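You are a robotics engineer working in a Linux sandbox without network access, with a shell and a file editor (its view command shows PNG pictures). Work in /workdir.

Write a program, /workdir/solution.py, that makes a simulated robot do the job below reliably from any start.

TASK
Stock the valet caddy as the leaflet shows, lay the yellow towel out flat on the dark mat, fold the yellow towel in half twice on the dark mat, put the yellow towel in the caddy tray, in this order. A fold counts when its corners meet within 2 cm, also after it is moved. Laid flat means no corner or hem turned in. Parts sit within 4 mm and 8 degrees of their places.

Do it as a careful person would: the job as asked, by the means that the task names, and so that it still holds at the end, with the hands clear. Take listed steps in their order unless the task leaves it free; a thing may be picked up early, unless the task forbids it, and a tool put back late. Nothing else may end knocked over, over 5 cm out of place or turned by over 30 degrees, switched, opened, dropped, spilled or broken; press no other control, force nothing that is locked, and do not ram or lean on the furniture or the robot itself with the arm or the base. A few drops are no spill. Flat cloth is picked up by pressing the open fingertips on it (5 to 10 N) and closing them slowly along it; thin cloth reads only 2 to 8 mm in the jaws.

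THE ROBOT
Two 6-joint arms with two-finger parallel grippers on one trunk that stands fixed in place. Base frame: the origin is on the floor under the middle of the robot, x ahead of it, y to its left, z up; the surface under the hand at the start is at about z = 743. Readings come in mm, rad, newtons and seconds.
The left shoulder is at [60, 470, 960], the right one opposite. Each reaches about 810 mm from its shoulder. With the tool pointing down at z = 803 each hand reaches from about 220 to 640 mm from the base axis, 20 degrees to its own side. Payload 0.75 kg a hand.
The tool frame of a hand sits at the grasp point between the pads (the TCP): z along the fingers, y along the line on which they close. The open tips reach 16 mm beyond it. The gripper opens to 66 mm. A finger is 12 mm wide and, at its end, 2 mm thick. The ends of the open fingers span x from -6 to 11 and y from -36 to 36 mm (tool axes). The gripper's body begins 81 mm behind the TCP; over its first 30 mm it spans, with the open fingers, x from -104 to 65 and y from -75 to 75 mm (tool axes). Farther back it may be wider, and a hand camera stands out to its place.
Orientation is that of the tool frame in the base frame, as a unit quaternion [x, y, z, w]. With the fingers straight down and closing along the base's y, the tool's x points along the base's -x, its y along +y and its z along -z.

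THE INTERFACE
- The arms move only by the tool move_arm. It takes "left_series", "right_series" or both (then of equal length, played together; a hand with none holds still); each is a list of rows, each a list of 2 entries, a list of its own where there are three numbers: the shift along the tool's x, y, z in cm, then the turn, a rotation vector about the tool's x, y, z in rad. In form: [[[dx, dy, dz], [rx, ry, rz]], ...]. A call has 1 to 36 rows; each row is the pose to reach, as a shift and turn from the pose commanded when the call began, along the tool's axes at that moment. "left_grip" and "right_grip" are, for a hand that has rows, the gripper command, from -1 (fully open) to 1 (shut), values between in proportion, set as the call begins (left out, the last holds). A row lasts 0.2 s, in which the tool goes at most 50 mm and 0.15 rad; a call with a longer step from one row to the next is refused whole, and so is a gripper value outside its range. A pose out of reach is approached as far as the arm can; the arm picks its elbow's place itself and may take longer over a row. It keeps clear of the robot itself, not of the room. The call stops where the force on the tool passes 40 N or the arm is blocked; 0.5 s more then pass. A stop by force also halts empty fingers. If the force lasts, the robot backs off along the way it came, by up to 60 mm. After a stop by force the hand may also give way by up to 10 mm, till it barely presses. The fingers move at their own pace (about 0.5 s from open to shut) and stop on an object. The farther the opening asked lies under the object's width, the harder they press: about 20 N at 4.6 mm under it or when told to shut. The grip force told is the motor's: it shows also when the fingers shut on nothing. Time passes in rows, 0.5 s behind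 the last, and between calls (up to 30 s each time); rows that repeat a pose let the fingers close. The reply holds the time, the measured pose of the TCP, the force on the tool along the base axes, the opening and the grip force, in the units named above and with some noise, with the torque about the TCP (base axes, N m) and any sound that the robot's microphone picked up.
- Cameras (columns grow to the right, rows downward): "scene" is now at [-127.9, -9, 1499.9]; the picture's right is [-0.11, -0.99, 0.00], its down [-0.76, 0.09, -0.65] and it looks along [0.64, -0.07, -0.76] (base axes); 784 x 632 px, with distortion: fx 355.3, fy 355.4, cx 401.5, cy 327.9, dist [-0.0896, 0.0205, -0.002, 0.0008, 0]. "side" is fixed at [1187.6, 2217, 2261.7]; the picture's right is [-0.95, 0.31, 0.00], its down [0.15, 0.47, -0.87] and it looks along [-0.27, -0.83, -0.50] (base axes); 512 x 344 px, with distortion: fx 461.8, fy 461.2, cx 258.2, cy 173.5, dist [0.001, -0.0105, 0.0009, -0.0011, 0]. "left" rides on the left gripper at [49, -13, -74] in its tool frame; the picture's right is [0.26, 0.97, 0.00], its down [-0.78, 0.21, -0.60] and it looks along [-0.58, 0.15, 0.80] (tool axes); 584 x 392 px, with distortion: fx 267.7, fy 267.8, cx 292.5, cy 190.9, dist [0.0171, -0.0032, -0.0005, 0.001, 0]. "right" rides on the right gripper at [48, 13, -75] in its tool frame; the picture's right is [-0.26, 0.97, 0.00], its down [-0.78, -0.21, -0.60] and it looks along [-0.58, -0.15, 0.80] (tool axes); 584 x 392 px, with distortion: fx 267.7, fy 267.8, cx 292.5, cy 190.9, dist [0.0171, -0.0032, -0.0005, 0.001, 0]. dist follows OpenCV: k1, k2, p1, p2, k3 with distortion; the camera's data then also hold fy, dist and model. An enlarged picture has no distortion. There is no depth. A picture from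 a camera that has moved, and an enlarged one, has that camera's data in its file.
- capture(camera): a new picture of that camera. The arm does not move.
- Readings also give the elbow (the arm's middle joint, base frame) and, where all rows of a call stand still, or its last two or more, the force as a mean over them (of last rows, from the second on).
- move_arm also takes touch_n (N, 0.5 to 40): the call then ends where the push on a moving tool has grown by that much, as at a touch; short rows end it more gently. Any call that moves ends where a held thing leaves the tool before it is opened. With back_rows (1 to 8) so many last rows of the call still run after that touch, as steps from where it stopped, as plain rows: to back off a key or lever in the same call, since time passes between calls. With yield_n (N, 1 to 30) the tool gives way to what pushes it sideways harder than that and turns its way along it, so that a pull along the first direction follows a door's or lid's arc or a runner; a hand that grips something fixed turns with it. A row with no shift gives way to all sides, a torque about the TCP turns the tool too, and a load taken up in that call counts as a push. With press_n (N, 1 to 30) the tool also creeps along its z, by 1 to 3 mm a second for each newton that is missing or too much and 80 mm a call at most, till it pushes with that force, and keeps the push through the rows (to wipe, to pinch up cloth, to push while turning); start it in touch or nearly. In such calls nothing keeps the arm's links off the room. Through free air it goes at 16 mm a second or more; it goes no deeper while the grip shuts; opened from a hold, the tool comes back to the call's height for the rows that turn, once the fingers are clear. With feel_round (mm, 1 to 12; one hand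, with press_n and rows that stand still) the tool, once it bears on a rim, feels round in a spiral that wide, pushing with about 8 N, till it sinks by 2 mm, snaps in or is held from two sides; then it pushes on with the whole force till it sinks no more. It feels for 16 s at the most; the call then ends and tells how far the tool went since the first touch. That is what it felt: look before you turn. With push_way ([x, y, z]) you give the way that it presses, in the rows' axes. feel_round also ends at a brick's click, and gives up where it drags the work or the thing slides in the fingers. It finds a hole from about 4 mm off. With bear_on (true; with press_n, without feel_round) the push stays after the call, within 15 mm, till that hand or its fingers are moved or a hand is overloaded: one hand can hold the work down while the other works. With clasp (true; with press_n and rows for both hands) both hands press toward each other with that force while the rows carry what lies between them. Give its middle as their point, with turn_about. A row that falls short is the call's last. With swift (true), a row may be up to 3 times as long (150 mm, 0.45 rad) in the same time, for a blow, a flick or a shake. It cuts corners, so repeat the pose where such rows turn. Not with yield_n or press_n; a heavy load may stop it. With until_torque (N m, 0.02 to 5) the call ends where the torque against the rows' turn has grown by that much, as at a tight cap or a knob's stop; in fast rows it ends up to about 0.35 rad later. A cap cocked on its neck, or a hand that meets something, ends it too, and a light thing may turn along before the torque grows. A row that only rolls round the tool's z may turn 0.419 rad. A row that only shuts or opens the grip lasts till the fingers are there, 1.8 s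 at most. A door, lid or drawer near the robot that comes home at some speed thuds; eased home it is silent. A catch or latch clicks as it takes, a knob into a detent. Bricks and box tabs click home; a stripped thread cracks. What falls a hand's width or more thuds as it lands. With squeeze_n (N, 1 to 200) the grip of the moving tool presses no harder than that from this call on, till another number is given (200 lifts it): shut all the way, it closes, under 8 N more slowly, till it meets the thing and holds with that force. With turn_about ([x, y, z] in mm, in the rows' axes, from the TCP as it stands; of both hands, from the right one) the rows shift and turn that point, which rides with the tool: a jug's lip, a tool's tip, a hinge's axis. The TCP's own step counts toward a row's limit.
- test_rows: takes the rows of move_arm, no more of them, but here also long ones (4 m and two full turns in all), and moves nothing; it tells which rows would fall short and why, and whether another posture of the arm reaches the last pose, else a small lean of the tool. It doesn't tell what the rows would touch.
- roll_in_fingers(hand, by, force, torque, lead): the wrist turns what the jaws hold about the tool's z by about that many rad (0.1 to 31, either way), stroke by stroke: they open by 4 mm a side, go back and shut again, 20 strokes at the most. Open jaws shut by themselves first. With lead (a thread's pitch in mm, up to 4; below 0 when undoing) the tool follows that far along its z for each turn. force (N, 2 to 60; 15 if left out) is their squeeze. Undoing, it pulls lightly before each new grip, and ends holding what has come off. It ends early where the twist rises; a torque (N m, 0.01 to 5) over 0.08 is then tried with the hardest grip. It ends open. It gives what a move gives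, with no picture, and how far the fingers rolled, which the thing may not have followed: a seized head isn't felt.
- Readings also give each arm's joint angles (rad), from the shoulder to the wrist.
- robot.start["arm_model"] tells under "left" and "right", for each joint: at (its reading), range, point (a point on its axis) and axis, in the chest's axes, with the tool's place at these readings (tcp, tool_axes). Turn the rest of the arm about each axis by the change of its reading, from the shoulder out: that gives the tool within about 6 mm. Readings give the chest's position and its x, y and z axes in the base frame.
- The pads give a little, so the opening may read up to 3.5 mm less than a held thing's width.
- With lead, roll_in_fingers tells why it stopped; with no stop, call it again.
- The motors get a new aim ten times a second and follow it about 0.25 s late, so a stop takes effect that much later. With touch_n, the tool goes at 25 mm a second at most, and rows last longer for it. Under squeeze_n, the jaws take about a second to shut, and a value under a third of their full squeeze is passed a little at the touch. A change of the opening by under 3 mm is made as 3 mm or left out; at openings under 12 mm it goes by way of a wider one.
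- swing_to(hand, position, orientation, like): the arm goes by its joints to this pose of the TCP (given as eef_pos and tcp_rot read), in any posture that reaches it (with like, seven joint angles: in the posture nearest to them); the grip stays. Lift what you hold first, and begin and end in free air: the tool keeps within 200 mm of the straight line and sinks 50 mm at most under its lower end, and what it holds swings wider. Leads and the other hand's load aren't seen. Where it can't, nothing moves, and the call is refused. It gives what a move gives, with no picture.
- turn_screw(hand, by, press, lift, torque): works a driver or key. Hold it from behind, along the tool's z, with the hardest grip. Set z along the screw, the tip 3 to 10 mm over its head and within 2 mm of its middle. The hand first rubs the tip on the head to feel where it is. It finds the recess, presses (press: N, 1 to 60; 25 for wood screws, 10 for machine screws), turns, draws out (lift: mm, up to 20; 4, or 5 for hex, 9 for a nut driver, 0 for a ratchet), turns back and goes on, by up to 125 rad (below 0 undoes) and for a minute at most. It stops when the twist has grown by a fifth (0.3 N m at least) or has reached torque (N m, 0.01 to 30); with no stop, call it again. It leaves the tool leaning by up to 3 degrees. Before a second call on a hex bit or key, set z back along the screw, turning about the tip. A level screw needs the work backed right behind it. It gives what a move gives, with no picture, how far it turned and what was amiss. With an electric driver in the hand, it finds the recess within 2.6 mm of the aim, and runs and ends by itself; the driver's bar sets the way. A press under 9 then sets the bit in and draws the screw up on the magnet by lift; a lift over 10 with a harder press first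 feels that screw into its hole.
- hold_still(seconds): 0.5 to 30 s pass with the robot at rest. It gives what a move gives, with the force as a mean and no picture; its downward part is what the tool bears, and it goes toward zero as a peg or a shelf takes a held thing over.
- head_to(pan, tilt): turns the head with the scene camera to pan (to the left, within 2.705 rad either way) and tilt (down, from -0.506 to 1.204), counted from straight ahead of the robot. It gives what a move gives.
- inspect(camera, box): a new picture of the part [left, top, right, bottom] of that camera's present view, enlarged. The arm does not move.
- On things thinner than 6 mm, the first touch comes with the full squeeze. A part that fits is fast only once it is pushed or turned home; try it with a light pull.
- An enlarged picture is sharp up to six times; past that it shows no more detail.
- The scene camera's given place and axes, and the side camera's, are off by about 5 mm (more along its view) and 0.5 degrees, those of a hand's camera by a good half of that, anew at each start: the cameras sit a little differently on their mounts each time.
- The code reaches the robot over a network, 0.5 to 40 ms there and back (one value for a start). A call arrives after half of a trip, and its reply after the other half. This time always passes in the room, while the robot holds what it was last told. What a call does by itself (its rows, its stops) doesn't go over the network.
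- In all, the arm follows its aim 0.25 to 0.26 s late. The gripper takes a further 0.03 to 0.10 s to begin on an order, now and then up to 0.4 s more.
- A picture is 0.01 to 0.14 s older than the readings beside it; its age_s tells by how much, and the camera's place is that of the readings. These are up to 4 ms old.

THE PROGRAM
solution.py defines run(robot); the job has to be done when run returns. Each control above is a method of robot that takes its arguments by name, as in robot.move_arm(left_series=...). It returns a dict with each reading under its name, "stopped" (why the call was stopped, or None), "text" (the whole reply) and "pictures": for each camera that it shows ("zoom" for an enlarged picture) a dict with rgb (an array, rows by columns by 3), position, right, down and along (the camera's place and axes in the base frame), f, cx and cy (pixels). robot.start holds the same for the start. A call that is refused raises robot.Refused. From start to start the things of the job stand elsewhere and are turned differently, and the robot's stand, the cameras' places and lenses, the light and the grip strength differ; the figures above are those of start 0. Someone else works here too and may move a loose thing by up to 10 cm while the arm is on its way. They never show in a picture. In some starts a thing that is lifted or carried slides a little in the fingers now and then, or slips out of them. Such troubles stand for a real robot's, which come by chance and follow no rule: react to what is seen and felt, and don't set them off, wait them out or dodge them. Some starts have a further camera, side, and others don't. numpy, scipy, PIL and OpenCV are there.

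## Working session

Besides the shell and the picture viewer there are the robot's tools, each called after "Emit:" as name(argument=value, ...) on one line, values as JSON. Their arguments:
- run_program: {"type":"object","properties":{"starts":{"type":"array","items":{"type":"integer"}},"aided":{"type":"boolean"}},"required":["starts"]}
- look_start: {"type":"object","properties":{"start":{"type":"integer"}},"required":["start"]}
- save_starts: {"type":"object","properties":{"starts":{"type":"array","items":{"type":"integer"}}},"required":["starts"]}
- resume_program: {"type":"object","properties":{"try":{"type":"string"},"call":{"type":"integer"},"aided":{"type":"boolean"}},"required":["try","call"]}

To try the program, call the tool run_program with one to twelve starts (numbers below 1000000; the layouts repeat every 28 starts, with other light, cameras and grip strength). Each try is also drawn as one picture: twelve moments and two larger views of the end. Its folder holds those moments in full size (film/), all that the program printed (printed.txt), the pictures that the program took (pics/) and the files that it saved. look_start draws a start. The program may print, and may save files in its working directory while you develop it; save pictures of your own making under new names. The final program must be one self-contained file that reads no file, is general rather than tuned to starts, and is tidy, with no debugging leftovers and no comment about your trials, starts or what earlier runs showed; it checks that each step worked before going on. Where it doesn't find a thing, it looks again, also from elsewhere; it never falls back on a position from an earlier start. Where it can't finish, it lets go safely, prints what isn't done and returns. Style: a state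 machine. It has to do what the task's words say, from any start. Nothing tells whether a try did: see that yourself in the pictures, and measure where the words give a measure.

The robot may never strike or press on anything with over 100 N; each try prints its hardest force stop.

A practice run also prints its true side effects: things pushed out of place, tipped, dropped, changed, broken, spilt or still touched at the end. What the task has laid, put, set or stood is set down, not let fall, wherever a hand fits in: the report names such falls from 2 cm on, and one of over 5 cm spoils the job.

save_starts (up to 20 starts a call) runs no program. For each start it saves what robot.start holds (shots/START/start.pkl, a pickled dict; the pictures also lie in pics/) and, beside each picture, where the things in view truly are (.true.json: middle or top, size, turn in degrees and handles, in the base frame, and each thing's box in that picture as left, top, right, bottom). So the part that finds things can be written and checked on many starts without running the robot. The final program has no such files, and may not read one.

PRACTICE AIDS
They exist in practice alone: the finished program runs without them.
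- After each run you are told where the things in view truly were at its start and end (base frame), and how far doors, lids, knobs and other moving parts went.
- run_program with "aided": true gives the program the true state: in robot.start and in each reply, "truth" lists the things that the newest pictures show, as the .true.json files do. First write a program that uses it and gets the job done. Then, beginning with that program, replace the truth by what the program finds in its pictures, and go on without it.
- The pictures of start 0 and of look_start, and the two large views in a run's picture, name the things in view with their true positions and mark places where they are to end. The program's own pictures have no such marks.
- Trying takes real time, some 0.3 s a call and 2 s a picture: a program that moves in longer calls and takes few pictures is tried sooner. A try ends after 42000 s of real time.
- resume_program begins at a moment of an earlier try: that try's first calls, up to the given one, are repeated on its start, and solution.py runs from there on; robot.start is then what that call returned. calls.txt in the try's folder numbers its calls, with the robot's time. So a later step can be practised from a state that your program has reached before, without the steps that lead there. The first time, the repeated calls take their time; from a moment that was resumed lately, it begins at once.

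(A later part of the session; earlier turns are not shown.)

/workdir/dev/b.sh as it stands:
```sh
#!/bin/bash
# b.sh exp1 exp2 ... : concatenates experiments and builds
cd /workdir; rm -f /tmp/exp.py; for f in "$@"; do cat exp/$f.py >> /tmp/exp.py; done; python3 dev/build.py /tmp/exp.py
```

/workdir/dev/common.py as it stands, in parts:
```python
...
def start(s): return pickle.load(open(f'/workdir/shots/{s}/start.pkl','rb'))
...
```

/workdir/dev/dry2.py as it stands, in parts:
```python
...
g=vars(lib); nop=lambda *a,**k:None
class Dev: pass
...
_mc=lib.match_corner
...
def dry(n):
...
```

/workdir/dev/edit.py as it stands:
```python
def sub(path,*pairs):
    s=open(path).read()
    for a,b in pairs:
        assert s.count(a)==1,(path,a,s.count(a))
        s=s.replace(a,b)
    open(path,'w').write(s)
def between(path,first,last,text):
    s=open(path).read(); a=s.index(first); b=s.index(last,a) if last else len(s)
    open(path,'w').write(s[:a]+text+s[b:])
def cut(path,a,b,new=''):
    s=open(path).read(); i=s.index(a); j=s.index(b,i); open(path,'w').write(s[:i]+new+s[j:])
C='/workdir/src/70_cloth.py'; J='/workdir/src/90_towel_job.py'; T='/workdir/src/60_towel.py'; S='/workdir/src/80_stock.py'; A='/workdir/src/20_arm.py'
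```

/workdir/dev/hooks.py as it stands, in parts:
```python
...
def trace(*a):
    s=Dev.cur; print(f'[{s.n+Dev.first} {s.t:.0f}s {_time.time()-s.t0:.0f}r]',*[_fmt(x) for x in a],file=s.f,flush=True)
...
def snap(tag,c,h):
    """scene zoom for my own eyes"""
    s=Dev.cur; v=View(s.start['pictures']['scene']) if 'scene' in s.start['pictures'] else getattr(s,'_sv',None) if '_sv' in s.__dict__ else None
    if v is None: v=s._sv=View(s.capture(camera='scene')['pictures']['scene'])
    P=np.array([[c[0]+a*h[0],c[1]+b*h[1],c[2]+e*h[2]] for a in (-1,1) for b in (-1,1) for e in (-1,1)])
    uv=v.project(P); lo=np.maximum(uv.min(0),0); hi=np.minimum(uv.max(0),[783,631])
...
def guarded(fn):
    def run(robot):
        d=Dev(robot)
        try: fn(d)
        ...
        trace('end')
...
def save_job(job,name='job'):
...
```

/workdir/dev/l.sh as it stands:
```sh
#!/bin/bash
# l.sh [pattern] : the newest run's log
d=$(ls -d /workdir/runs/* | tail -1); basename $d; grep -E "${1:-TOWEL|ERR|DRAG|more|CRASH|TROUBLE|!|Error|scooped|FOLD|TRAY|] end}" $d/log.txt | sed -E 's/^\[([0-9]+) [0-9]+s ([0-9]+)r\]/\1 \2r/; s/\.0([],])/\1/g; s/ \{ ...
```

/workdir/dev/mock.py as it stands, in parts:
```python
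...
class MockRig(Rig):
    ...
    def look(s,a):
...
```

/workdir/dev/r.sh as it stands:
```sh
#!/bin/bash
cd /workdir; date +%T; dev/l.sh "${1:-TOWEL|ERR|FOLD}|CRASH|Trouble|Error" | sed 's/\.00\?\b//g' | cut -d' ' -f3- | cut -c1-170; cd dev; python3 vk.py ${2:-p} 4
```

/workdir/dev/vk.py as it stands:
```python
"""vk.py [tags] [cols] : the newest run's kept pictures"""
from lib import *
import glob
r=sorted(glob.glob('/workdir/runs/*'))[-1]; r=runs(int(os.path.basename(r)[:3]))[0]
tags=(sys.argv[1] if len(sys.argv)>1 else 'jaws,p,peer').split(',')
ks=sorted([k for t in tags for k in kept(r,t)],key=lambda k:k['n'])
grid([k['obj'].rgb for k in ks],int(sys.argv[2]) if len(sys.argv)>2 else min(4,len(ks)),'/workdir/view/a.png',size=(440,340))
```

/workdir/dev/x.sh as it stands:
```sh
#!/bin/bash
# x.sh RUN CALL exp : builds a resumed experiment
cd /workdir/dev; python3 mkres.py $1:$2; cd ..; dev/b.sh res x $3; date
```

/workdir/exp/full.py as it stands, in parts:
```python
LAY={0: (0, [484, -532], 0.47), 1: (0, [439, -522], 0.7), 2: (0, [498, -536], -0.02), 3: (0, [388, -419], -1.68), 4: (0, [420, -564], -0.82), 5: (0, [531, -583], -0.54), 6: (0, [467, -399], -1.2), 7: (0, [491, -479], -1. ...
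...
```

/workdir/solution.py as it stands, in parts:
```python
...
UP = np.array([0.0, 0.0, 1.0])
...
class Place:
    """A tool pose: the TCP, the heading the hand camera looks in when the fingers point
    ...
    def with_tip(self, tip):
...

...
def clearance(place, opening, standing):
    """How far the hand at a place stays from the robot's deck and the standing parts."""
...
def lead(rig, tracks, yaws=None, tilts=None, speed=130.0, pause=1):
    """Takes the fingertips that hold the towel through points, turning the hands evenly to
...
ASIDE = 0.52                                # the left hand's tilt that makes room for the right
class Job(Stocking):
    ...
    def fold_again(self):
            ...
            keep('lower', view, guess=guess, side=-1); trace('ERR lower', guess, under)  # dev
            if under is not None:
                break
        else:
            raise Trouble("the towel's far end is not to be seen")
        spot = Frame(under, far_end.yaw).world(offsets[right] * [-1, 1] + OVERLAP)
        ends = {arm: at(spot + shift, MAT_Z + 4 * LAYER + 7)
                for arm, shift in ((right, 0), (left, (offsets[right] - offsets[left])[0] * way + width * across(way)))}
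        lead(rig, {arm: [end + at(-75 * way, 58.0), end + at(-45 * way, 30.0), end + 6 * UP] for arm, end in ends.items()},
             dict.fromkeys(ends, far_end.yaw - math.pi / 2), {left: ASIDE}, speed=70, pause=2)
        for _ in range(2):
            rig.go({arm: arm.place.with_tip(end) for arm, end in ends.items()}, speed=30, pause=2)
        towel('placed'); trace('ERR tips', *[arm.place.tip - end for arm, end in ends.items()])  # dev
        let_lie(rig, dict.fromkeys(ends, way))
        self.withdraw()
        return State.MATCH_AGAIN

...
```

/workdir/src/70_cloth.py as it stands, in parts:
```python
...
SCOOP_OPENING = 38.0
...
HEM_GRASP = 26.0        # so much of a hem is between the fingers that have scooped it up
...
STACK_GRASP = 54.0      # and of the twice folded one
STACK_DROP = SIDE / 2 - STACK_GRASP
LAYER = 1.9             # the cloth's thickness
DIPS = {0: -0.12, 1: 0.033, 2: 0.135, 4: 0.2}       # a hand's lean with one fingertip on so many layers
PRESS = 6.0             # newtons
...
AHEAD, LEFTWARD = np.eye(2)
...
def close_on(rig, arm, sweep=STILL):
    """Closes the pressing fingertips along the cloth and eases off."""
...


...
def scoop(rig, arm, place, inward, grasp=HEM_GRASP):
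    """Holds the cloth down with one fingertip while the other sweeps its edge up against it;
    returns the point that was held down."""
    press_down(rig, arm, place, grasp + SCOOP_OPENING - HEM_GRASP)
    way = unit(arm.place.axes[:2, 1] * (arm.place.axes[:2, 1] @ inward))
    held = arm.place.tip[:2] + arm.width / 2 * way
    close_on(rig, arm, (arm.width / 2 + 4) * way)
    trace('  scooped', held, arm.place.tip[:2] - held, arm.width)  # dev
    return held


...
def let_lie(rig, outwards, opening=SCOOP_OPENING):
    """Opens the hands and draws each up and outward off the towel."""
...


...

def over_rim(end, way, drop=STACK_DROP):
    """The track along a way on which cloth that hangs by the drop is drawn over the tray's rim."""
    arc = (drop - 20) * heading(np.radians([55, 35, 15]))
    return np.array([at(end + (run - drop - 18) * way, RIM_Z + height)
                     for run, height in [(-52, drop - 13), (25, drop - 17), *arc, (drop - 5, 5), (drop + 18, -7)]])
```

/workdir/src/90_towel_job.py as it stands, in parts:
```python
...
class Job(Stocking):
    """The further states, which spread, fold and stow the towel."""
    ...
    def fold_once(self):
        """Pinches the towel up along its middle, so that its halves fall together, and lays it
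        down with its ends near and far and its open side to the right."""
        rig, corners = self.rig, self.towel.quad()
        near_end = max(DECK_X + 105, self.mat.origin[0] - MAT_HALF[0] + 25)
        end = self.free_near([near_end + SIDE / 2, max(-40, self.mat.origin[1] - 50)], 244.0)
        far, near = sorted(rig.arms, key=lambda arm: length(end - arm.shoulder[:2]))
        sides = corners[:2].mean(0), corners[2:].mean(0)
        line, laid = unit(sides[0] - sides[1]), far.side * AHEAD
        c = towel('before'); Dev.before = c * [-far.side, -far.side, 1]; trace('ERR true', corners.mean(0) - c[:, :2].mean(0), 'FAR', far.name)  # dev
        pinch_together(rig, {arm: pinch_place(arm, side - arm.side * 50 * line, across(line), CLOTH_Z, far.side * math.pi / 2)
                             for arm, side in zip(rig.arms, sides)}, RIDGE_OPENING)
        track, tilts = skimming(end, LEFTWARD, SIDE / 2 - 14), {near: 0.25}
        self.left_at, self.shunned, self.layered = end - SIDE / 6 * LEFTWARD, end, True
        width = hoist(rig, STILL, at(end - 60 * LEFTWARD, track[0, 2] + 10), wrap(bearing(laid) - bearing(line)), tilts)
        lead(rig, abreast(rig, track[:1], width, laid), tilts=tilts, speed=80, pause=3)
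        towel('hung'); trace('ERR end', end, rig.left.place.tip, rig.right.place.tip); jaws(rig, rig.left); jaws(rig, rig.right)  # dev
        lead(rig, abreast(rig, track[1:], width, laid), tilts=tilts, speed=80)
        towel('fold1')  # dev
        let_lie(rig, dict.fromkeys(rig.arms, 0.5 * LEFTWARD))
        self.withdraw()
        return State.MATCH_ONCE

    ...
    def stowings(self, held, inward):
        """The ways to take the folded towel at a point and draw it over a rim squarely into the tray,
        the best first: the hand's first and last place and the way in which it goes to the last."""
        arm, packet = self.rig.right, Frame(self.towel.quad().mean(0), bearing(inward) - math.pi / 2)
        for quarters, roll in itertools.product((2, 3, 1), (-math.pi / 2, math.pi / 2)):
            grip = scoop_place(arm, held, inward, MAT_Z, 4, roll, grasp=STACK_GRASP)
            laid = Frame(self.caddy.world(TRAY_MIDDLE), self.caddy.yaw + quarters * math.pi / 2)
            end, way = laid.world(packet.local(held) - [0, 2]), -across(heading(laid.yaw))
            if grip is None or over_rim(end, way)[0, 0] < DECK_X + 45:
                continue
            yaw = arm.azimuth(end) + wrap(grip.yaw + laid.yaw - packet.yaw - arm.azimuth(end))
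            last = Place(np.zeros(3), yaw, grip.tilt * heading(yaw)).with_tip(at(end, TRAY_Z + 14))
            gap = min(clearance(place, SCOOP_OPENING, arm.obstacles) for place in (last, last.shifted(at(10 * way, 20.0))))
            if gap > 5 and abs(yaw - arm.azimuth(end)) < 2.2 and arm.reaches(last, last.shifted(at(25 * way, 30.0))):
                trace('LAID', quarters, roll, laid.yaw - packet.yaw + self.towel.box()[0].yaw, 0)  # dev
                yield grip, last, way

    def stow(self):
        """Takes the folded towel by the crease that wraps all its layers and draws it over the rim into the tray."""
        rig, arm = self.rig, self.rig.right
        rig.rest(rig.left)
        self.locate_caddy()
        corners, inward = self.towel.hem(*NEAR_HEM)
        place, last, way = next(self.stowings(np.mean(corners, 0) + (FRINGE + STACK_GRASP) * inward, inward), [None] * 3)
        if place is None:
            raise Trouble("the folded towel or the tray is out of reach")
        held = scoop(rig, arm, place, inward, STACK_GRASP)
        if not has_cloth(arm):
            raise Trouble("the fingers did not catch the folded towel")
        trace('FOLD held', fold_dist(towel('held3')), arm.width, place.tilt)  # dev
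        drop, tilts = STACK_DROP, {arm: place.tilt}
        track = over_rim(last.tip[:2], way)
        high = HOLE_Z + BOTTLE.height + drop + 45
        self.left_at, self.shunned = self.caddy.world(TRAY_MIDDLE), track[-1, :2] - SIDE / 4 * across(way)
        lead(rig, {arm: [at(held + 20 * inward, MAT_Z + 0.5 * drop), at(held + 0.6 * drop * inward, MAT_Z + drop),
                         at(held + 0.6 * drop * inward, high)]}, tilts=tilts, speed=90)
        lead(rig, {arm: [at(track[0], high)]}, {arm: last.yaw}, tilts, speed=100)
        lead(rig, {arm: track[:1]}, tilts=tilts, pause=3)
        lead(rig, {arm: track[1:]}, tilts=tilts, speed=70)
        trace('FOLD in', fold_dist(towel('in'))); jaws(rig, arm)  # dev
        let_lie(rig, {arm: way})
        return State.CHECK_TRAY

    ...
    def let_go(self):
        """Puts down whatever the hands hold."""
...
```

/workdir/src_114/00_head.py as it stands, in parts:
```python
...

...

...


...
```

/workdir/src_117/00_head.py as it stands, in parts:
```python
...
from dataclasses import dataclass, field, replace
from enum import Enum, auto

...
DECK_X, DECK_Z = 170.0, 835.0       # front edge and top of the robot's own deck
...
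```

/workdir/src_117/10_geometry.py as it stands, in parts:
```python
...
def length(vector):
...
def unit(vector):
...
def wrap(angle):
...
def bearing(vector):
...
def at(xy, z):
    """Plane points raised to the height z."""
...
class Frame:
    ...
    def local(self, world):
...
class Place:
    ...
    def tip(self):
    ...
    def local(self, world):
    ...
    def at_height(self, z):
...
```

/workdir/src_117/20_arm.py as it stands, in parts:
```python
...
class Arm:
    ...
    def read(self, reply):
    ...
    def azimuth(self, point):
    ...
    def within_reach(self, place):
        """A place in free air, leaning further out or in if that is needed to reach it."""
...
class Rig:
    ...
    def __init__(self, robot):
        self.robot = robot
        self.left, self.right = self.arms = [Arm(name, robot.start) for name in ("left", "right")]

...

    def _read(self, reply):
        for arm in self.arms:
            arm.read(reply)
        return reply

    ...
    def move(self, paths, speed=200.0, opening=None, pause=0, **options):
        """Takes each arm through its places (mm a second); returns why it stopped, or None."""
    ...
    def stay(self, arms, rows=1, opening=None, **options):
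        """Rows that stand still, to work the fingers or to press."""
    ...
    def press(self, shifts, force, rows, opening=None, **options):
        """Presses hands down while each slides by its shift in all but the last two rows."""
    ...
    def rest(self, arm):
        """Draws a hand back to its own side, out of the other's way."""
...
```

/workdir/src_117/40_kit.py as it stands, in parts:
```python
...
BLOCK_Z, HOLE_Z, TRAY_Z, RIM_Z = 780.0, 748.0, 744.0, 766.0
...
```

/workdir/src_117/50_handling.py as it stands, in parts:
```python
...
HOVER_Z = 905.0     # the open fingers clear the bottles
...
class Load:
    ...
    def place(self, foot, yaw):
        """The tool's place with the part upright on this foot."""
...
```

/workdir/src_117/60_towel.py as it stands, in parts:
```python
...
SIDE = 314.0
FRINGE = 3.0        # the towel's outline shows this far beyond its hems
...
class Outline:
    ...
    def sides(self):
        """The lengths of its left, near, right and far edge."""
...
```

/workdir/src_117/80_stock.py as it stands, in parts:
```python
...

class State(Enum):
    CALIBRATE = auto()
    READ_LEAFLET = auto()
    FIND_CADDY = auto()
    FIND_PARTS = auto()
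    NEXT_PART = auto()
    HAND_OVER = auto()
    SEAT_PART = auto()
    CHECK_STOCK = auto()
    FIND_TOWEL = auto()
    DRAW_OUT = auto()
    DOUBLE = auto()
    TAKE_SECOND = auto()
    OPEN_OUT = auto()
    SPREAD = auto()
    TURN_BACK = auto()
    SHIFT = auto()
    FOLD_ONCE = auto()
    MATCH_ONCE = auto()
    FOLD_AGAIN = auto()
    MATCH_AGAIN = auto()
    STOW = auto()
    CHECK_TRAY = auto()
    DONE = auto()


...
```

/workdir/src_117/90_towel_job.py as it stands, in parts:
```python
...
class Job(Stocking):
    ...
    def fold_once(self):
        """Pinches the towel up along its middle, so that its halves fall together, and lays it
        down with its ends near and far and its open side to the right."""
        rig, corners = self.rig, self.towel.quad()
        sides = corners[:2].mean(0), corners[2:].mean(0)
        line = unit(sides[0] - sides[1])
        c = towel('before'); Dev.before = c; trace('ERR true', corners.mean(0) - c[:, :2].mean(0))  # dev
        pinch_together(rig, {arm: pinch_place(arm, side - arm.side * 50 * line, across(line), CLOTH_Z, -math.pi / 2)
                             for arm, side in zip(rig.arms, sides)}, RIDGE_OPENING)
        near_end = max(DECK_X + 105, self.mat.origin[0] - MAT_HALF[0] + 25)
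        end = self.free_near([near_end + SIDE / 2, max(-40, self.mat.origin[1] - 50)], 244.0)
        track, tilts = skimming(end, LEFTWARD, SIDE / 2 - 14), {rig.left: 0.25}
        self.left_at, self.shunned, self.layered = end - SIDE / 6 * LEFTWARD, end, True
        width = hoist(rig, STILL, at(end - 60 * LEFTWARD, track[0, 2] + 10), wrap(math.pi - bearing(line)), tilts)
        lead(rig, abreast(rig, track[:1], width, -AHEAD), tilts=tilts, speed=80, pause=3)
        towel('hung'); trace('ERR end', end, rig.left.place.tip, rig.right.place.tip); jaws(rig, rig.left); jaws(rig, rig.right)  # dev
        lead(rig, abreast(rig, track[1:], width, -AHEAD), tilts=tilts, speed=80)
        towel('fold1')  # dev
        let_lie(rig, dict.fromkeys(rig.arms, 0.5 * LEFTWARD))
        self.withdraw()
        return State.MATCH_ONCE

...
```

View /workdir/view/a.png

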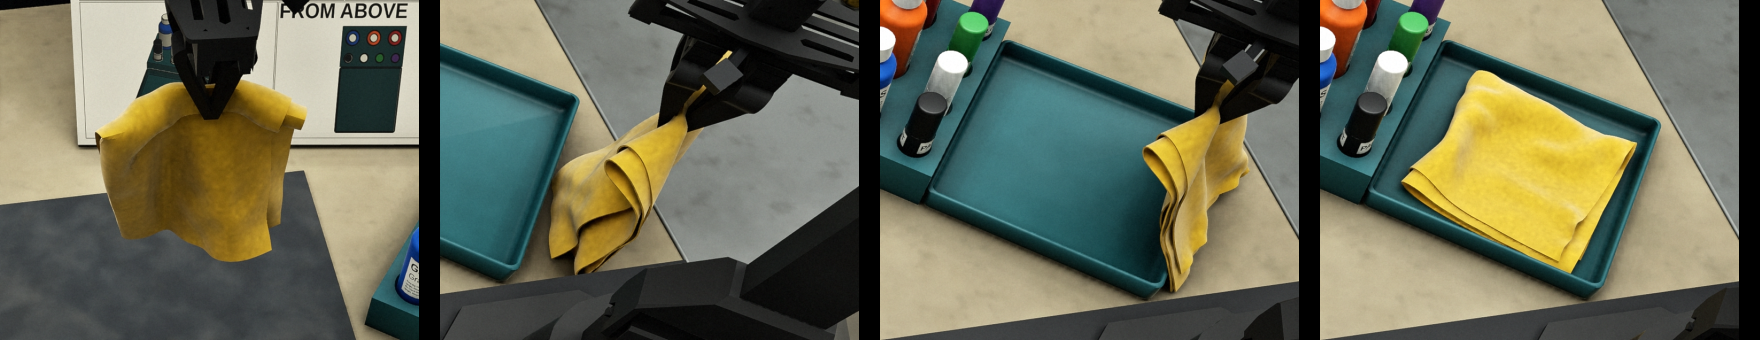

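```bash
cd /workdir; python3 - <<'E'
import sys; sys.path.insert(0,'dev')
from edit import *
sub(C,("STACK_DROP = SIDE / 2 - STACK_GRASP\n","STACK_DROP = 114.0      # which then hangs so far below the fingertips\n"),("4: 0.2}       #","4: 0.12}      #"),
('''    close_on(rig, arm, (arm.width / 2 + 4) * way)
''','''    more = 4.0
    if grasp > HEM_GRASP:       # by steps, lest the fingertip on top should shift the layers
        rig.press({arm: more * way}, PRESS, rows=3)
        for opening in np.arange(arm.width - 10, 14, -10):
            rig.press({arm: (5 + more) * way}, PRESS, rows=3, opening=opening)
            more = np.clip(0.7 * ((held - arm.place.tip[:2]) @ way - arm.width / 2), -3, 3)
    close_on(rig, arm, (arm.width / 2 + more) * way)
'''))
s=open(C).read(); s=s[:s.index('def over_rim(')]+'''def over_rim(end, way):
    """The track along a way on which the folded towel is drawn into the tray. It comes in low, so that
    the tray's wall brushes its corners back."""
    curve = [(-56, STACK_DROP - 14), (25, STACK_DROP - 22), (48, 68), (68, 48), (80, 22), (98, 5), (128, -7)]
    return np.array([at(end + (run - curve[-1][0]) * way, RIM_Z + height) for run, height in curve])


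'''
open(C,'w').write(s)
sub(J,("packet.local(held) - [0, 2]","packet.local(held) - [0, 11]"),("np.mean(corners, 0) + (FRINGE + STACK_GRASP) * inward","np.mean(corners, 0) + STACK_GRASP * inward"))
open('src/95_run.py','w').write('''

PATIENCE = 5000.0       # seconds after which the towel is not begun anew
MOST_FAILURES = 6       # of any one state of the stocking
TASKS = {State.CHECK_STOCK: "stock the caddy", State.SHIFT: "lay the towel out flat",
         State.MATCH_AGAIN: "fold it twice", State.CHECK_TRAY: "put it in the tray"}       # by their last states
SETBACKS = (Trouble, ValueError, IndexError, cv2.error)     # the others come of a picture that makes no sense


def after_setback(job, state):
    """The state with which to go on once one has failed; None if it is time to give up."""
    job.failures[state] += 1
    if state >= State.FIND_TOWEL:
        return State.FIND_TOWEL if job.failures[state] < 4 * MOST_FAILURES else None
    if job.failures[state] >= MOST_FAILURES:
        return None
    return State.FIND_CADDY if state >= State.HAND_OVER else state


def run(robot):
    job, state = Job(robot), State.CALIBRATE
    while state is not State.DONE:
        watch(job, state)  # dev
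        try:
            following = getattr(job, state.name.lower())()
        except SETBACKS as setback:
            print(f"{state.name}: {setback}")
            blame(setback)  # dev
            job.recover()
            following = after_setback(job, state)
        if following is None or (following is State.DRAW_OUT and job.rig.time > PATIENCE):
            print("Not done:", "; ".join(task for last, task in TASKS.items() if last >= state))
            break
        state = following
    job.stand_clear()
''')
sub(S,("class State(Enum):","class State(IntEnum):"))
sub('src/00_head.py',("from enum import Enum, auto","from enum import IntEnum, auto"))
sub(A,("        self.robot = robot\n","        self.robot, self.time = robot, robot.start[\"time\"]\n"),("    def _read(self, reply):\n","    def _read(self, reply):\n        self.time = reply[\"time\"]\n"))
s=open(J).read().rstrip('\n')+'''

    def recover(self):
        """Lets go with care; failing that, lowers the hands that hold the towel where they are and opens them."""
        for _ in range(2):
            with suppress(Trouble):
                return self.let_go()
        for arm in self.rig.arms:
            if not arm.load:
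                with suppress(Trouble):
                    self.rig.move({arm: arm.within_reach(arm.place.at_height(min(arm.place.point[2], HOVER_Z)))}, speed=60)
                with suppress(Trouble):
                    self.rig.stay([arm], 3, opening=SCOOP_OPENING)

    def stand_clear(self):
        for arm in self.rig.arms:
            with suppress(Trouble):
                self.rig.rest(arm)
'''
open(J,'w').write(s)
E
grep -n "HOVER_Z =" src/*.py; cat dev/build.py; cat dev/dry2.py; cat src/50_handling.py
```

```text
src/50_handling.py:3:HOVER_Z = 905.0     # the open fingers clear the bottles
"""build.py [exp.py|final]  -> /workdir/solution.py"""
import sys,glob,re
mode=sys.argv[1]
src=''.join(open(f).read() for f in sorted(glob.glob('/workdir/src/*.py')))
if mode=='final':
    src='\n'.join(l for l in src.split('\n') if not l.rstrip().endswith('# dev')).rstrip()+'\n'
else:
    src+='\n'+open('/workdir/dev/hooks.py').read()+'\n'+open(mode).read()
compile(src,'solution.py','exec')
open('/workdir/solution.py','w').write(src)
"""dry2.py [-v] [-f] layouts.. : kinematic dry run of the towel states (-f: from the flat towel on)"""
from mock import *
import lib,traceback
g=vars(lib); nop=lambda *a,**k:None
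class Dev: pass
g.update(Dev=Dev,sweep_truth=nop,towel=lambda *a:np.zeros((4,3)),scene=nop,jaws=nop,snap=nop,closeup=nop,fold_dist=lambda *a:np.zeros(6),refresh_truth=nop,trace=lambda *a:print(*a) if '-v' in sys.argv else print('q',a[1],round(a[2]),end=' ') if a[0]=='LAID' else None,has_cloth=lambda *a:True)
def rect(c,w,h,a=0.): return Frame(np.array(c,float),a).world(np.array([[1,1],[-1,1],[-1,-1],[1,-1]])*[w/2,h/2])
_mc=lib.match_corner
def mc(rig,arm,corner,outwards,*a,**k):
    base=rig.polys[0]; look=rig.look; first=[]
    def lk(arm):
        first.append(arm.place.tip[:2]); rig.polys=[base,base+first[-1]-first[0]+np.array([-9,7])@outwards]; return look(arm)
    rig.look=lk
    try: return _mc(rig,arm,corner,outwards,*a,**k)
    finally: rig.look=look; rig.polys=[base]
g['match_corner']=mc
def dry(n):
    off=np.array(eval(os.environ.get('OFF','0,0')),float)
    job=make(n); rig=job.rig; L,R=rig.arms; job.locate_caddy=lambda *a:rig.rest(R)
    te=job.take_end
    def take():
        o=te(); q=job.towel.quad(); rig.polys=[rect([max(428,job.mat.origin[0]-42)+25-80,q[:,1].mean()],160,163)]
        return o
    job.take_end=take
    st=State.FIND_TOWEL; c=job.mat.world([110,370]); rig.polys=[c+np.array([[-160,0],[-60,-100],[80,-70],[80,70],[-60,100]])]; seq=[]; leans={}
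    spot=job.on_mat_near(EASY_REACH); spot2=spot.clip([0,-25],[413,25])
    if '-f' in sys.argv: rig.polys=[rect(spot2+off,320,320)]; job.left_at=spot2; job.towel=1; job.spreads=2
    try:
        while st is not State.DONE and len(seq)<34:
            rig.state=st.name; rig.taut=314-2*26+4; rig.maxlean=0
            if st is State.DOUBLE: h=L.place.tip[:2]; rig.polys=[h+np.array([[0,0],[-90,-290],[0,-390],[90,-290]])]; rig.taut=330
            if st is State.TAKE_SECOND: h=L.place.tip[:2]; rig.polys=[h+np.array([[0,0],[-195,-195],[0,-390]])]
            if st is State.OPEN_OUT: rig.polys=[rect(spot+off,300,320)]
            if st is State.SPREAD: rig.polys=[rect(spot2+off-[5,0],297,320)]
            if st is State.TURN_BACK: rig.polys=[rect(spot+off,320,320)]
            if st is State.MATCH_ONCE: rig.polys=[rect(job.left_at+[5,-11]+off/2,320,163)]
            if st is State.CHECK_TRAY: rig.polys=[rect(job.caddy.world(TRAY_MIDDLE),160,160,job.caddy.yaw)]
            seq.append(st.name); was=st; st=getattr(job,st.name.lower())()
            if was is State.SHIFT: rig.polys=[rect(job.left_at,320,320)]
            if was.name in('FOLD_ONCE','FOLD_AGAIN'): leans[was.name[5]]=round(float(rig.maxlean),2)
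        print(n,LAYOUTS[n][0],'ok',len(seq),spot,leans)
    except Exception as e:
        tb=traceback.extract_tb(sys.exc_info()[2]); print(n,LAYOUTS[n][0],seq[-1],repr(e)[:150],[(f.name,f.lineno) for f in tb[1:5]])
    for k,v in rig.worst.items():
        if v[0]<{'floor':10,'hands':5,'deck':5,'parts':12}[k[0]]: print('    ',k,v)
    sys.stdout.flush(); return job
if __name__=='__main__':
    for n in [int(a) for a in sys.argv[1:] if a.isdigit()]: dry(n)
# ---------------------------------------------------------------- handling the parts

HOVER_Z = 905.0     # the open fingers clear the bottles


def hand_points(opening):
    """Points on the fingers, the camera and the gripper's body, in the tool's axes."""
    points = []
    for (z0, xs0, ys0), (z1, xs1, ys1) in zip(FINGER_SECTIONS, FINGER_SECTIONS[1:]):
        for share in np.linspace(0, 1, 5):
            xs, ys = (np.add(a, share * np.subtract(b, a)) for a, b in ((xs0, xs1), (ys0, ys1)))
            points += [[x, side * (opening / 2 + y), z0 + share * (z1 - z0)] for side in (1, -1)
                       for x in np.linspace(*xs, 3) for y in np.linspace(*ys, 3)]
    points += [[x, y, -62] for x in (35, 55, 75) for y in (-35, 0, 35)]
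    points += [[x, y, -90 if x < -45 else -81] for x in np.linspace(-104, 65, 9) for y in np.linspace(-75, 75, 7)]
    return np.array(points + [[-104, y, z] for y in (-25, 0, 25) for z in (-105, -130, -150)])


def clearance(place, opening, standing):
    """How far the hand at a place stays from the robot's deck and the standing parts."""
    points, body = place.world(hand_points(opening)), place.world(BODY_POINTS)
    gaps = [np.maximum(body[:, 0] - DECK_X, body[:, 2] - DECK_Z) - 10]
    for shape, foot in standing:
        apart, above = length(points[:, :2] - foot[:2]), points[:, 2] - foot[2]
        gaps += [np.maximum(apart - shape.radius, above - shape.height + shape.cap),
                 np.maximum(apart - shape.top_radius, above - shape.height)]
    return np.concatenate(gaps).min()


@dataclass
class Load:
    """How an upright part sits in the fingers: its foot in the tool's axes, and how far the
    tool leans along its heading."""
    part: Part
    foot: np.ndarray
    pitch: float

    @classmethod
    def planned(cls, part, pitch):
        return cls(part, part.shape.grip * np.array([math.sin(pitch), 0.0, math.cos(pitch)]), pitch)

    @property
    def shape(self):
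        return self.part.shape

    @property
    def axis(self):
        return -np.array([math.sin(self.pitch), 0.0, math.cos(self.pitch)])

    @property
    def opening(self):
        return 2 * self.shape.radius + 11

    def place(self, foot, yaw):
        """The tool's place with the part upright on this foot."""
        place = Place(np.zeros(3), yaw, self.pitch * heading(yaw))
        return place.shifted(foot - place.world(self.foot))


def ranked_grips(arm, loads, foot, standing):
    """Pairs of load and tool place for a part standing on this foot, the best first."""
    found = []
    for load, roll in itertools.product(loads, np.arange(-2.6, 2.61, 0.13)):
        place = load.place(foot, arm.azimuth(foot) + roll)
        gap = clearance(place, load.opening, standing)
        found.append((min(gap, 8) + 0.3 * min(gap, 25) - 20 * abs(load.pitch) - 0.7 * abs(roll), load, place))
    spare = at(10 * heading(arm.azimuth(foot)), 50.0)
    for _, load, place in sorted(found, key=lambda entry: -entry[0]):
        if arm.reaches(place, place.shifted(spare)):
            yield load, place


def best_grip(rig, arm, loads, foot, standing):
    for load, place in itertools.islice(ranked_grips(arm, loads, foot, standing), 60):
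        if foot[0] > DECK_X + 90 or rig.allows(arm, place.shifted([-4.0, 0.0, 0.0])):
            trace('  grip gap', clearance(place, load.opening, standing), 'pitch', load.pitch, 'roll', place.yaw - arm.azimuth(foot))  # dev
            return load, place
    raise Trouble(f"the {arm.name} hand does not reach {np.round(foot)}")


def grips(part):
    return [Load.planned(part, pitch) for pitch in (0.0, 0.12, -0.12, 0.25, -0.25, 0.4, -0.4)]


def measure_held(view, tool, load, play):
    """The load as the hand's picture shows it, however far it has slid along its axis and
    within some play across it; None if the part's edges do not show."""
    def changed(values, slide):
        foot = load.foot - (slide + values[3]) * load.axis + [values[0], values[2], 0.0]
        return replace(load, foot=foot, pitch=load.pitch + (values[0] - values[1]) / load.shape.height)

    def edges(moved):
        return part_edges(load.shape, tool.world(moved.foot), tool.axes @ moved.axis, view.origin)

    spans = [play, 2.5, play / 3, 3.5]
    fits = [(*fit_edges(view, lambda values: edges(changed(values, slide)), spans, load.part.colour), slide)
            for slide in (0, 6, -6, 12, 18, 24, 30, 36)]
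    values, contrast, slide = max(fits, key=lambda fit: fit[1] * (1 - 0.005 * abs(fit[2])))
    trace('  held', values, slide, contrast)  # dev
    return replace(changed(values, slide), pitch=load.pitch) if contrast > 0.2 else None


def felt_load(arm):
    """The load as the fingers' opening tells it: as it was, slid down to its cap, or gone."""
    load, shape = arm.load, arm.load.shape
    if abs(arm.width - 2 * shape.radius) < 7:
        return load
    if abs(arm.width - 2 * shape.top_radius) < 6:
        slide = max(shape.height - shape.cap + load.foot @ load.axis, 0.0)
        return replace(load, foot=load.foot - slide * load.axis)
    return None


def feel_load(arm):
    arm.load = felt_load(arm)
    if arm.load is None:
        raise Trouble("a part is not in the fingers")


def check_load(rig, arm, play=1.2):
    """Makes sure that the part is still in the fingers, and takes in how it sits there."""
    feel_load(arm)
    view = rig.look(arm)
    keep('held', view, tool=arm.place, load=(arm.load.foot, arm.load.pitch, arm.load.shape.height), part=arm.load.part.name)  # dev
    arm.load = measure_held(view, arm.place, arm.load, play) or arm.load
    return view


def pick_up(rig, arm, part, foot, loads, standing):
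    """Takes an upright part, after a close look for it, and lifts it a little."""
    for _ in range(3):
        load, place = best_grip(rig, arm, loads, foot, standing)
        hover = arm.within_reach(place.at_height(HOVER_Z))
        rig.travel(arm, hover, height=HOVER_Z + 30, opening=load.opening, pause=2)
        view = rig.look(arm)
        xy, sure = find_parts([view], [part], foot[:2] - 110, foot[:2] + 110)[part]
        keep('hover', view, part=part.name, foot=foot)  # dev
        least = 0.18 if length(xy - foot[:2]) < 10 else 0.35
        seen = measure_standing(view, part, at(xy, foot[2])) if sure > least else None
        trace(part.colour, 'seen', sure, xy - foot[:2], None if seen is None else seen - foot)  # dev
        if seen is None:
            break
        moved, foot = length(seen - foot), seen
        if moved < 15:
            return grasp(rig, arm, load, foot, place.yaw)
    raise Trouble(f"the {part.name} is not where it was")


def grasp(rig, arm, load, foot, yaw):
    place = load.place(foot, yaw)
    above = place.at_height(foot[2] + load.shape.height + TIP + 10)
    rig.go({arm: above}, speed=80, pause=3)
    rig.settle(arm, above, within=2.0)
    if rig.move({arm: place}, touch_n=14, pause=2) and arm.place.point[2] > place.point[2] + 8:
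        rig.go({arm: above}, speed=80)
        raise Trouble("the fingers met something on the way down")
    rig.settle(arm, place, within=2.0, tries=2)
    rig.stay([arm], 3, opening=0.0)
    up = UP @ arm.place.axes
    arm.load = Load(load.part, arm.place.local(foot) * [1, 0, 1], math.atan2(-up[0], -up[2]))
    trace('  shut', arm.width, arm.place.local(foot), up * 1000)  # dev
    rig.move({arm: arm.load.place(foot + 25 * UP, yaw)}, speed=80, pause=1)
    check_load(rig, arm, play=4.0)


def carry(rig, arm, foot, yaw, standing, lowest=BENCH_Z + 25):
    """Brings the held part's foot to a point, as low as the standing parts allow."""
    load, here = arm.load, arm.place
    start = here.world(load.foot)
    shares = np.linspace(0, 1, 40)
    track = start + shares[:, None] * (foot - start)
    level = max(lowest, start[2], foot[2])
    for level in np.arange(level, BENCH_Z + 165, 15):
        places = [load.place(at(point, level), here.yaw + share * (yaw - here.yaw))
                  for point, share in zip(track, shares)]
        if (all(clearance(place, arm.width, standing) > 25 for place in places)
                and np.all(track[:, 0] > DECK_X + load.shape.radius + 20)
                and all(level > other[2] + shape.height + 22
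                        or length(track[:, :2] - other[:2]).min() > shape.radius + load.shape.radius + 25
                        for shape, other in standing)):
            break
    path = [arm.within_reach(load.place(at(start, level), here.yaw)),
            arm.within_reach(load.place(at(foot, level), yaw)), load.place(foot, yaw)]
    trace('  carry at', level)  # dev
    for goal, speed in zip(path, (100, 180, 80)):
        goal = goal.shifted(goal.axes @ (load.foot - arm.load.foot))
        if length(goal.point - arm.place.point) > 6:
            stopped = rig.move({arm: goal}, speed=speed, pause=2)
            feel_load(arm)
            if stopped:
                raise Trouble(f"a carry ended early: {stopped}")


def release(rig, arm):
    """Opens a little and draws the fingers straight up off the part."""
    load, arm.load = arm.load, None
    rig.stay([arm], 3, opening=load.opening - 2)
    here = arm.place
    rise = here.world(load.foot)[2] + load.shape.height + TIP + 15 - here.point[2]
    rig.go({arm: here.shifted(0.4 * rise * UP)}, speed=50)
    rig.go({arm: arm.within_reach(here.shifted(rise * UP))}, speed=100)
    rig.go({arm: arm.within_reach(here.at_height(HOVER_Z + 30))})


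def set_down(rig, arm, spot, standing):
    """Stands the held part on a spot and lets go; returns its foot."""
    yaw = best_grip(rig, arm, [arm.load], spot, standing)[1].yaw
    carry(rig, arm, spot + 30 * UP, yaw, standing)
    check_load(rig, arm)
    rig.go({arm: arm.load.place(spot + 10 * UP, yaw)}, speed=50, pause=1)
    for _ in range(3):
        rig.move({arm: arm.load.place(spot - 3 * UP, yaw)}, touch_n=12, pause=2)
        foot = arm.place.world(arm.load.foot)
        trace('  set', foot - spot, arm.force)  # dev
        if foot[2] < spot[2] + 3:
            break
    release(rig, arm)
    return at(foot, spot[2])


def sink_into(rig, arm, hole, yaw):
    """Lowers the held part into a hole; tells whether it went in and down to the bottom."""
    load, rim = arm.load, at(hole, BLOCK_Z)
    for height in (12, 6):
        rig.go({arm: load.place(rim + height * UP, yaw)}, speed=40, pause=3)
    rig.settle(arm, load.place(rim + 6 * UP, yaw), load.foot, within=0.8, tries=4)
    here = arm.place
    stopped = rig.move({arm: here.shifted(rim - 9 * UP - here.world(load.foot))}, touch_n=14, pause=2)
    trace('  enter', bool(stopped), arm.place.world(load.foot) - rim, arm.force)  # dev
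    if arm.place.world(load.foot)[2] > BLOCK_Z - 4.5:
        return False
    for _ in range(3):
        stopped = rig.move({arm: load.place(at(hole, HOLE_Z), yaw)}, touch_n=14, pause=2)
        trace('  sink', bool(stopped), arm.place.world(load.foot) - rim, arm.force)  # dev
        if arm.place.world(load.foot)[2] < HOLE_Z + 6:
            break
    return arm.place.world(load.foot)[2] < HOLE_Z + 14
```

```bash
cd /workdir; python3 - <<'E'
import sys; sys.path.insert(0,'dev')
from edit import *
s=open('exp/full.py').read(); lay=s.split('\n')[0]
open('exp/full.py','w').write(lay+'''
def LAYOUT(job): return min(LAY, key=lambda n: length(job.caddy.origin - LAY[n][1]) + 100 * abs(wrap(job.caddy.yaw - LAY[n][2])))
def VARIANT(job): return LAYOUT(job)
BUDGET = 4200
class Over(Exception): pass
def watch(job, state):
    if _time.time() - Dev.cur.t0 > BUDGET - {State.DRAW_OUT:900,State.SPREAD:500,State.FOLD_ONCE:300,State.FOLD_AGAIN:300}.get(state,0) and state < State.STOW: raise Over
    trace('==', state.name)
    if job.caddy: save_job(job)
def blame(t): trace('TROUBLE' if isinstance(t, Trouble) else 'CRASH', t if isinstance(t, Trouble) else _tb.format_exc()[-700:].replace('\\n', ' '))
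_ct = Job.check_tray
def check_tray(job):
    _ct(job); trace('== DONE'); snap('done', at(job.left_at, 760.), (130, 130, 20)); return State.FIND_TOWEL
Job.check_tray = check_tray
_run = run
def main(robot):
    Dev.jaws = False
    with suppress(Over): _run(robot)
run=guarded(main)
''')
cut('dev/dry2.py','_mc=lib.match_corner','def dry(n)','''_mc=lib.match_edges
def mc(rig,arm,place,ways,*a,**k):
    base=rig.polys[0]; look=rig.look; first=[]
    def lk(arm):
        first.append(arm.place.tip[:2]); rig.polys=[base,base+first[-1]-first[0]+np.array([11,-7])[:len(ways)]@ways]; return look(arm)
    rig.look=lk
    try: return _mc(rig,arm,place,ways,*a,**k)
    finally: rig.look=look; rig.polys=[base]
g['match_edges']=mc; g['VARIANT']=lambda j:1
''')
sub('dev/dry2.py',("if a[0]=='LAID' else None","if a[0]=='LAID' else print('B',end=' ') if a[0]=='VARIANT slack' else None"))
E
grep -n "start *=\|def _reply\|def reply\|time" dev/mock.py | head; nproc; cd dev; (for g in "0 3 5" "9 22 25" "10 13 19" "16 23 26"; do OFF=10,-10 timeout 500 python3 dry2.py -f $g > /tmp/d_${g// /}.txt 2>&1 & done; wait; cat /tmp/d_*.txt; rm /tmp/d_*.txt)
```

```text
2
B B q 2 2 0 [485.0, -110.0] ok 9 [451. -69.] {'O': 1.02, 'A': 0.55}
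     ('parts', 'STOW') (9, ('right', [488.0, -539.0, 786.0], 0.47, [0.0, 0.0]))
B B q 3 2 3 [385.0, -10.0] ok 7 [419.   0.] {'O': 0.92, 'A': 0.55}
B B q 2 2 5 [485.0, -160.0] ok 9 [ 451. -119.] {'O': 1.02, 'A': 0.55}
     ('parts', 'STOW') (9, ('right', [527.0, -590.0, 786.0], -0.54, [0.0, 0.0]))
B B q 2 -2 10 [435.0, -60.0] ok 7 [428. -19.] {'O': 0.92, 'A': 0.55}
     ('parts', 'STOW') (9, ('right', [501.0, -471.0, 786.0], 0.19, [0.0, 0.0]))
B B q 2 2 13 [435.0, -60.0] ok 7 [428. -19.] {'O': 0.92, 'A': 0.55}
     ('parts', 'STOW') (9, ('right', [351.0, -490.0, 786.0], 0.1, [0.0, 0.0]))
B B q 2 -2 19 [435.0, -10.0] ok 7 [428.   0.] {'O': 0.92, 'A': 0.55}
     ('parts', 'STOW') (9, ('right', [402.0, -407.0, 786.0], -1.61, [0.0, -0.0]))
B B q 2 2 16 [435.0, 40.0] ok 7 [428.   0.] {'O': 0.73, 'A': 0.55}
     ('parts', 'FOLD_AGAIN') (7, ('right', [421.0, -138.0, 764.0], -1.57, [0.0, 0.0]))
     ('parts', 'MATCH_AGAIN') (4, ('right', [424.0, -148.0, 754.0], 1.11, [0.04, -0.02]))
     ('parts', 'STOW') (9, ('right', [398.0, -403.0, 786.0], 0.12, [0.0, -0.0]))
23 [435.0, 40.0] FOLD_ONCE Trouble('the left hand does not reach [ 542. -126.  930.]') [('fold_once', 245), ('lead', 257), ('within_reach', 144)]
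B B q 2 -2 26 [435.0, 40.0] CHECK_TRAY Trouble("the towel's edges are not to be seen") [('check_tray', 409), ('mc', 14), ('match_edges', 218), ('edges', 198)]
     ('parts', 'STOW') (9, ('right', [475.0, -350.0, 786.0], -0.26, [0.0, 0.0]))
B B q 2 -2 9 [435.0, 40.0] ok 7 [428.     3.11] {'O': 0.73, 'A': 0.55}
     ('parts', 'STOW') (9, ('right', [467.0, -378.0, 786.0], 2.16, [0.0, 0.0]))
B B q 2 -2 22 [385.0, 40.0] ok 7 [419.   0.] {'O': 0.73, 'A': 0.55}
     ('parts', 'STOW') (9, ('right', [376.0, -380.0, 786.0], -1.47, [0.0, -0.0]))
25 [435.0, 40.0] FOLD_ONCE Trouble('the left hand does not reach [ 543. -126.  929.]') [('fold_once', 245), ('lead', 257), ('within_reach', 144)]
```

```bash
cd /workdir; python3 - <<'E'
import sys; sys.path.insert(0,'dev')
from edit import *
sub(J,('''244.0)
        far, near = sorted(rig.arms, key=lambda arm: length(end - arm.shoulder[:2]))
''','''244.0).clip(None, [math.inf, 0])
'''),("line, laid = unit(sides[0] - sides[1]), far.side * AHEAD","line = unit(sides[0] - sides[1])"),
("Dev.before = c * [-far.side, -far.side, 1]","Dev.before = c"),(", 'FAR', far.name)",")"),("far.side * math.pi / 2)","-math.pi / 2)"),
("{near: 0.25}","{rig.left: 0.25}"),("wrap(bearing(laid) - bearing(line))","wrap(math.pi - bearing(line))"),
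("track[:1], width, laid)","track[:1], width, -AHEAD)"),("track[1:], width, laid)","track[1:], width, -AHEAD)"),
('''            if grip is None or over_rim(end, way)[0, 0] < DECK_X + 45:
''','''            corners_hidden = abs(wrap(laid.yaw - 2.1 - arm.azimuth(end))) > 2.5
            if grip is None or corners_hidden or over_rim(end, way)[0, 0] < DECK_X + 45:
'''),("let_lie(rig, {arm: way})","let_lie(rig, {arm: 0.6 * way})"))
E
cd dev; (for g in "25 23 26 11 6" "7 14 15 17 20 21"; do OFF=10,-10 timeout 500 python3 dry2.py -f $g > /tmp/d_${g// /}.txt 2>&1 & done; wait; cat /tmp/d_*.txt; rm /tmp/d_*.txt)
```

```text
B B q 2 2 25 [435.0, 40.0] ok 7 [428.    21.87] {'O': 0.7, 'A': 0.55}
     ('parts', 'FOLD_ONCE') (7, ('right', [422.0, -102.0, 748.0], -1.57, [0.0, -0.05]))
     ('parts', 'FOLD_AGAIN') (-4, ('right', [421.0, -128.0, 758.0], -1.57, [-0.0, 0.0]))
     ('parts', 'MATCH_AGAIN') (8, ('right', [432.0, -142.0, 756.0], 1.11, [-0.07, -0.24]))
B B q 2 2 23 [435.0, 40.0] ok 7 [428.     6.13] {'O': 0.7, 'A': 0.55}
     ('parts', 'FOLD_ONCE') (7, ('right', [422.0, -117.0, 748.0], -1.57, [0.0, -0.05]))
     ('parts', 'MATCH_ONCE') (6, ('right', [560.0, -111.0, 751.0], 2.62, [0.3, 0.3]))
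     ('parts', 'FOLD_AGAIN') (-1, ('right', [421.0, -128.0, 758.0], -1.57, [-0.0, 0.0]))
     ('parts', 'MATCH_AGAIN') (10, ('right', [432.0, -142.0, 754.0], 1.11, [0.04, -0.02]))
B B q 3 -2 26 [435.0, 40.0] ok 7 [428.   0.] {'O': 0.73, 'A': 0.55}
B B q 2 2 11 [435.0, 40.0] ok 7 [428.   0.] {'O': 0.73, 'A': 0.55}
B B q 2 -2 6 [435.0, 40.0] ok 7 [428.   0.] {'O': 0.73, 'A': 0.55}
B B q 2 -2 7 [485.0, -110.0] ok 9 [451. -69.] {'O': 1.02, 'A': 0.55}
B B q 2 -2 14 [435.0, -60.0] ok 7 [428. -19.] {'O': 0.92, 'A': 0.55}
B B q 2 -2 15 [435.0, -60.0] ok 7 [428. -19.] {'O': 0.92, 'A': 0.55}
B B q 2 -2 17 [435.0, -60.0] ok 7 [428. -19.] {'O': 0.92, 'A': 0.55}
B B q 2 -2 20 [485.0, -110.0] ok 9 [451. -69.] {'O': 1.02, 'A': 0.55}
B B q 3 2 21 [435.0, -60.0] ok 7 [428. -19.] {'O': 0.92, 'A': 0.55}
```

```bash
cd /workdir; python3 - <<'E'
import sys; sys.path.insert(0,'dev')
from edit import *
sub(J,('''        lead(rig, {arm: [end + at(-75 * way, 58.0), end + at(-45 * way, 30.0), end + 6 * UP] for arm, end in ends.items()},
             dict.fromkeys(ends, far_end.yaw - math.pi / 2), {left: ASIDE}, speed=70, pause=2)
''','''        yaw = far_end.yaw - math.pi / 2
        shy = 0.13 * (clearance(Place(np.zeros(3), yaw).with_tip(ends[right]), SCOOP_OPENING, right.obstacles) < 6)
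        lead(rig, {arm: [end + at(-75 * way, 58.0), end + at(-45 * way, 30.0), end + 6 * UP] for arm, end in ends.items()},
             dict.fromkeys(ends, yaw), {left: ASIDE + shy, right: shy}, speed=70, pause=2)
'''))
E
cd dev; (for g in "25 9" "23 16"; do OFF=10,-10 timeout 500 python3 dry2.py -f $g > /tmp/d_${g// /}.txt 2>&1 & done; wait; cat /tmp/d_*.txt; rm /tmp/d_*.txt); cd ..; python3 dev/build.py final; python3 -m pyflakes solution.py 2>/dev/null | head; dev/b.sh full; cp -r src src_126
```

```text
B B q 2 2 23 [435.0, 40.0] ok 7 [428.     6.13] {'O': 0.7, 'A': 0.65}
     ('parts', 'FOLD_ONCE') (7, ('right', [422.0, -117.0, 748.0], -1.57, [0.0, -0.05]))
     ('parts', 'MATCH_ONCE') (6, ('right', [560.0, -111.0, 751.0], 2.62, [0.3, 0.3]))
     ('parts', 'MATCH_AGAIN') (10, ('right', [432.0, -142.0, 754.0], 1.11, [0.04, -0.02]))
B B q 2 2 16 [435.0, 40.0] ok 7 [428.   0.] {'O': 0.73, 'A': 0.55}
     ('parts', 'FOLD_AGAIN') (7, ('right', [421.0, -138.0, 764.0], -1.57, [0.0, 0.0]))
     ('parts', 'MATCH_AGAIN') (4, ('right', [424.0, -148.0, 754.0], 1.11, [0.04, -0.02]))
B B q 2 2 25 [435.0, 40.0] ok 7 [428.    21.87] {'O': 0.7, 'A': 0.65}
     ('parts', 'FOLD_ONCE') (7, ('right', [422.0, -102.0, 748.0], -1.57, [0.0, -0.05]))
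     ('parts', 'FOLD_AGAIN') (8, ('right', [421.0, -128.0, 758.0], -1.57, [0.0, -0.13]))
     ('parts', 'MATCH_AGAIN') (8, ('right', [432.0, -142.0, 756.0], 1.11, [-0.07, -0.24]))
B B q 2 -2 9 [435.0, 40.0] ok 7 [428.     3.11] {'O': 0.73, 'A': 0.55}
```

```bash
cd /workdir; cat exp/x7.py; dev/x.sh 113_start292 446 x7
```

```text
Job.shot=lambda j: snap('p',at(j.left_at,760.),(190,190,20))
def main(robot):
    job,rig,L,R=begin(robot); st=State.FIND_TOWEL
    while st not in (State.DONE,State.DRAW_OUT,State.SPREAD):
        trace('==',st.name); save_job(job); st=getattr(job,st.name.lower())(); job.shot()
run=guarded(main)
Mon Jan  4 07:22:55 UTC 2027
```

Emit:
resume_program(try="113_start292", call=446, aided=true)

```text
start 292: the program ran to its end; ended at 795 s after 54 calls; force stops 0; side effects: none; picture: runs/126_start292/film.png
truly, at the start (base frame, mm): valet caddy middle [402.0, -473.0, 760.0], turned -39.0 degrees; glass cleaner bottle middle [254.0, 250.0, 800.0], turned -56.0 degrees; wax bottle middle [371.0, 210.0, 800.0], turned -97.0 degrees; wheel cleaner bottle middle [263.0, 426.0, 800.0], turned 154.0 degrees; touch-up paint stick middle [235.0, 361.0, 782.0], turned 161.0 degrees; lacquer stick middle [261.0, 180.0, 782.0], turned 65.0 degrees; door seal stick middle [488.0, 434.0, 782.0], turned -55.0 degrees; lock oil stick middle [323.0, 308.0, 782.0], turned 12.0 degrees; yellow towel middle [526.0, 283.0, 758.0], its own corners [[506.0, 312.0, 742.0], [609.0, 226.0, 760.0], [596.0, 243.0, 778.0], [374.0, 334.0, 741.0]], 30% lying open; dark mat top [435.0, -60.0, 743.0], turned -90.0 degrees; caddy tray top [365.0, -519.0, 744.0], turned -39.0 degrees
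truly, at the end (base frame, mm): valet caddy middle [402.0, -473.0, 760.0], turned -39.0 degrees; glass cleaner bottle middle [428.0, -331.0, 808.0], turned -106.0 degrees; wax bottle middle [482.0, -374.0, 808.0], turned -178.0 degrees; wheel cleaner bottle middle [535.0, -415.0, 808.0], turned -157.0 degrees; touch-up paint stick middle [385.0, -372.0, 790.0], turned 136.0 degrees; lacquer stick middle [425.0, -403.0, 790.0], turned 57.0 degrees; door seal stick middle [465.0, -435.0, 790.0], turned -128.0 degrees; lock oil stick middle [505.0, -468.0, 790.0], turned -31.0 degrees; yellow towel middle [435.0, -106.0, 746.0], its own corners [[285.0, -180.0, 744.0], [592.0, -176.0, 744.0], [594.0, -182.0, 745.0], [284.0, -180.0, 758.0]], 49% lying open; dark mat top [435.0, -60.0, 743.0], turned -90.0 degrees; caddy tray top [365.0, -519.0, 744.0], turned -39.0 degrees
CRASH [2]-MAT_Z)) for i,p in enumerate(L) if length(p-tip)<150)
                    ~~~~~~~~~~~~~~~^~~~~~~~~~~~~~~~~~~~~~~~~~~~~~~~~~~~~~~~~~~~~~~~~~~~~~~~
TypeError: not enough arguments for format string
```

```bash
cd /workdir; dev/r.sh "==|SWEEP|scooped|LAID|TRAY" p; TAGS=turned,swept,matched,held,placed,rough,smoothed,fold2,held3,tray,tidied python3 dev/uv.py 126
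```

```text
07:26:42
126_start292
== FIND_TOWEL
== FOLD_ONCE
== MATCH_ONCE
CRASH n match_edges
  trace('SWEEP', spots[-1], 'reach', reaches[-1], 'edge', (spots + reaches)[-1] - reaches[0], sweep_truth(ways))  # dev
enough arguments for format string
292@459 turned (6,2,1)(2,7,17)
```

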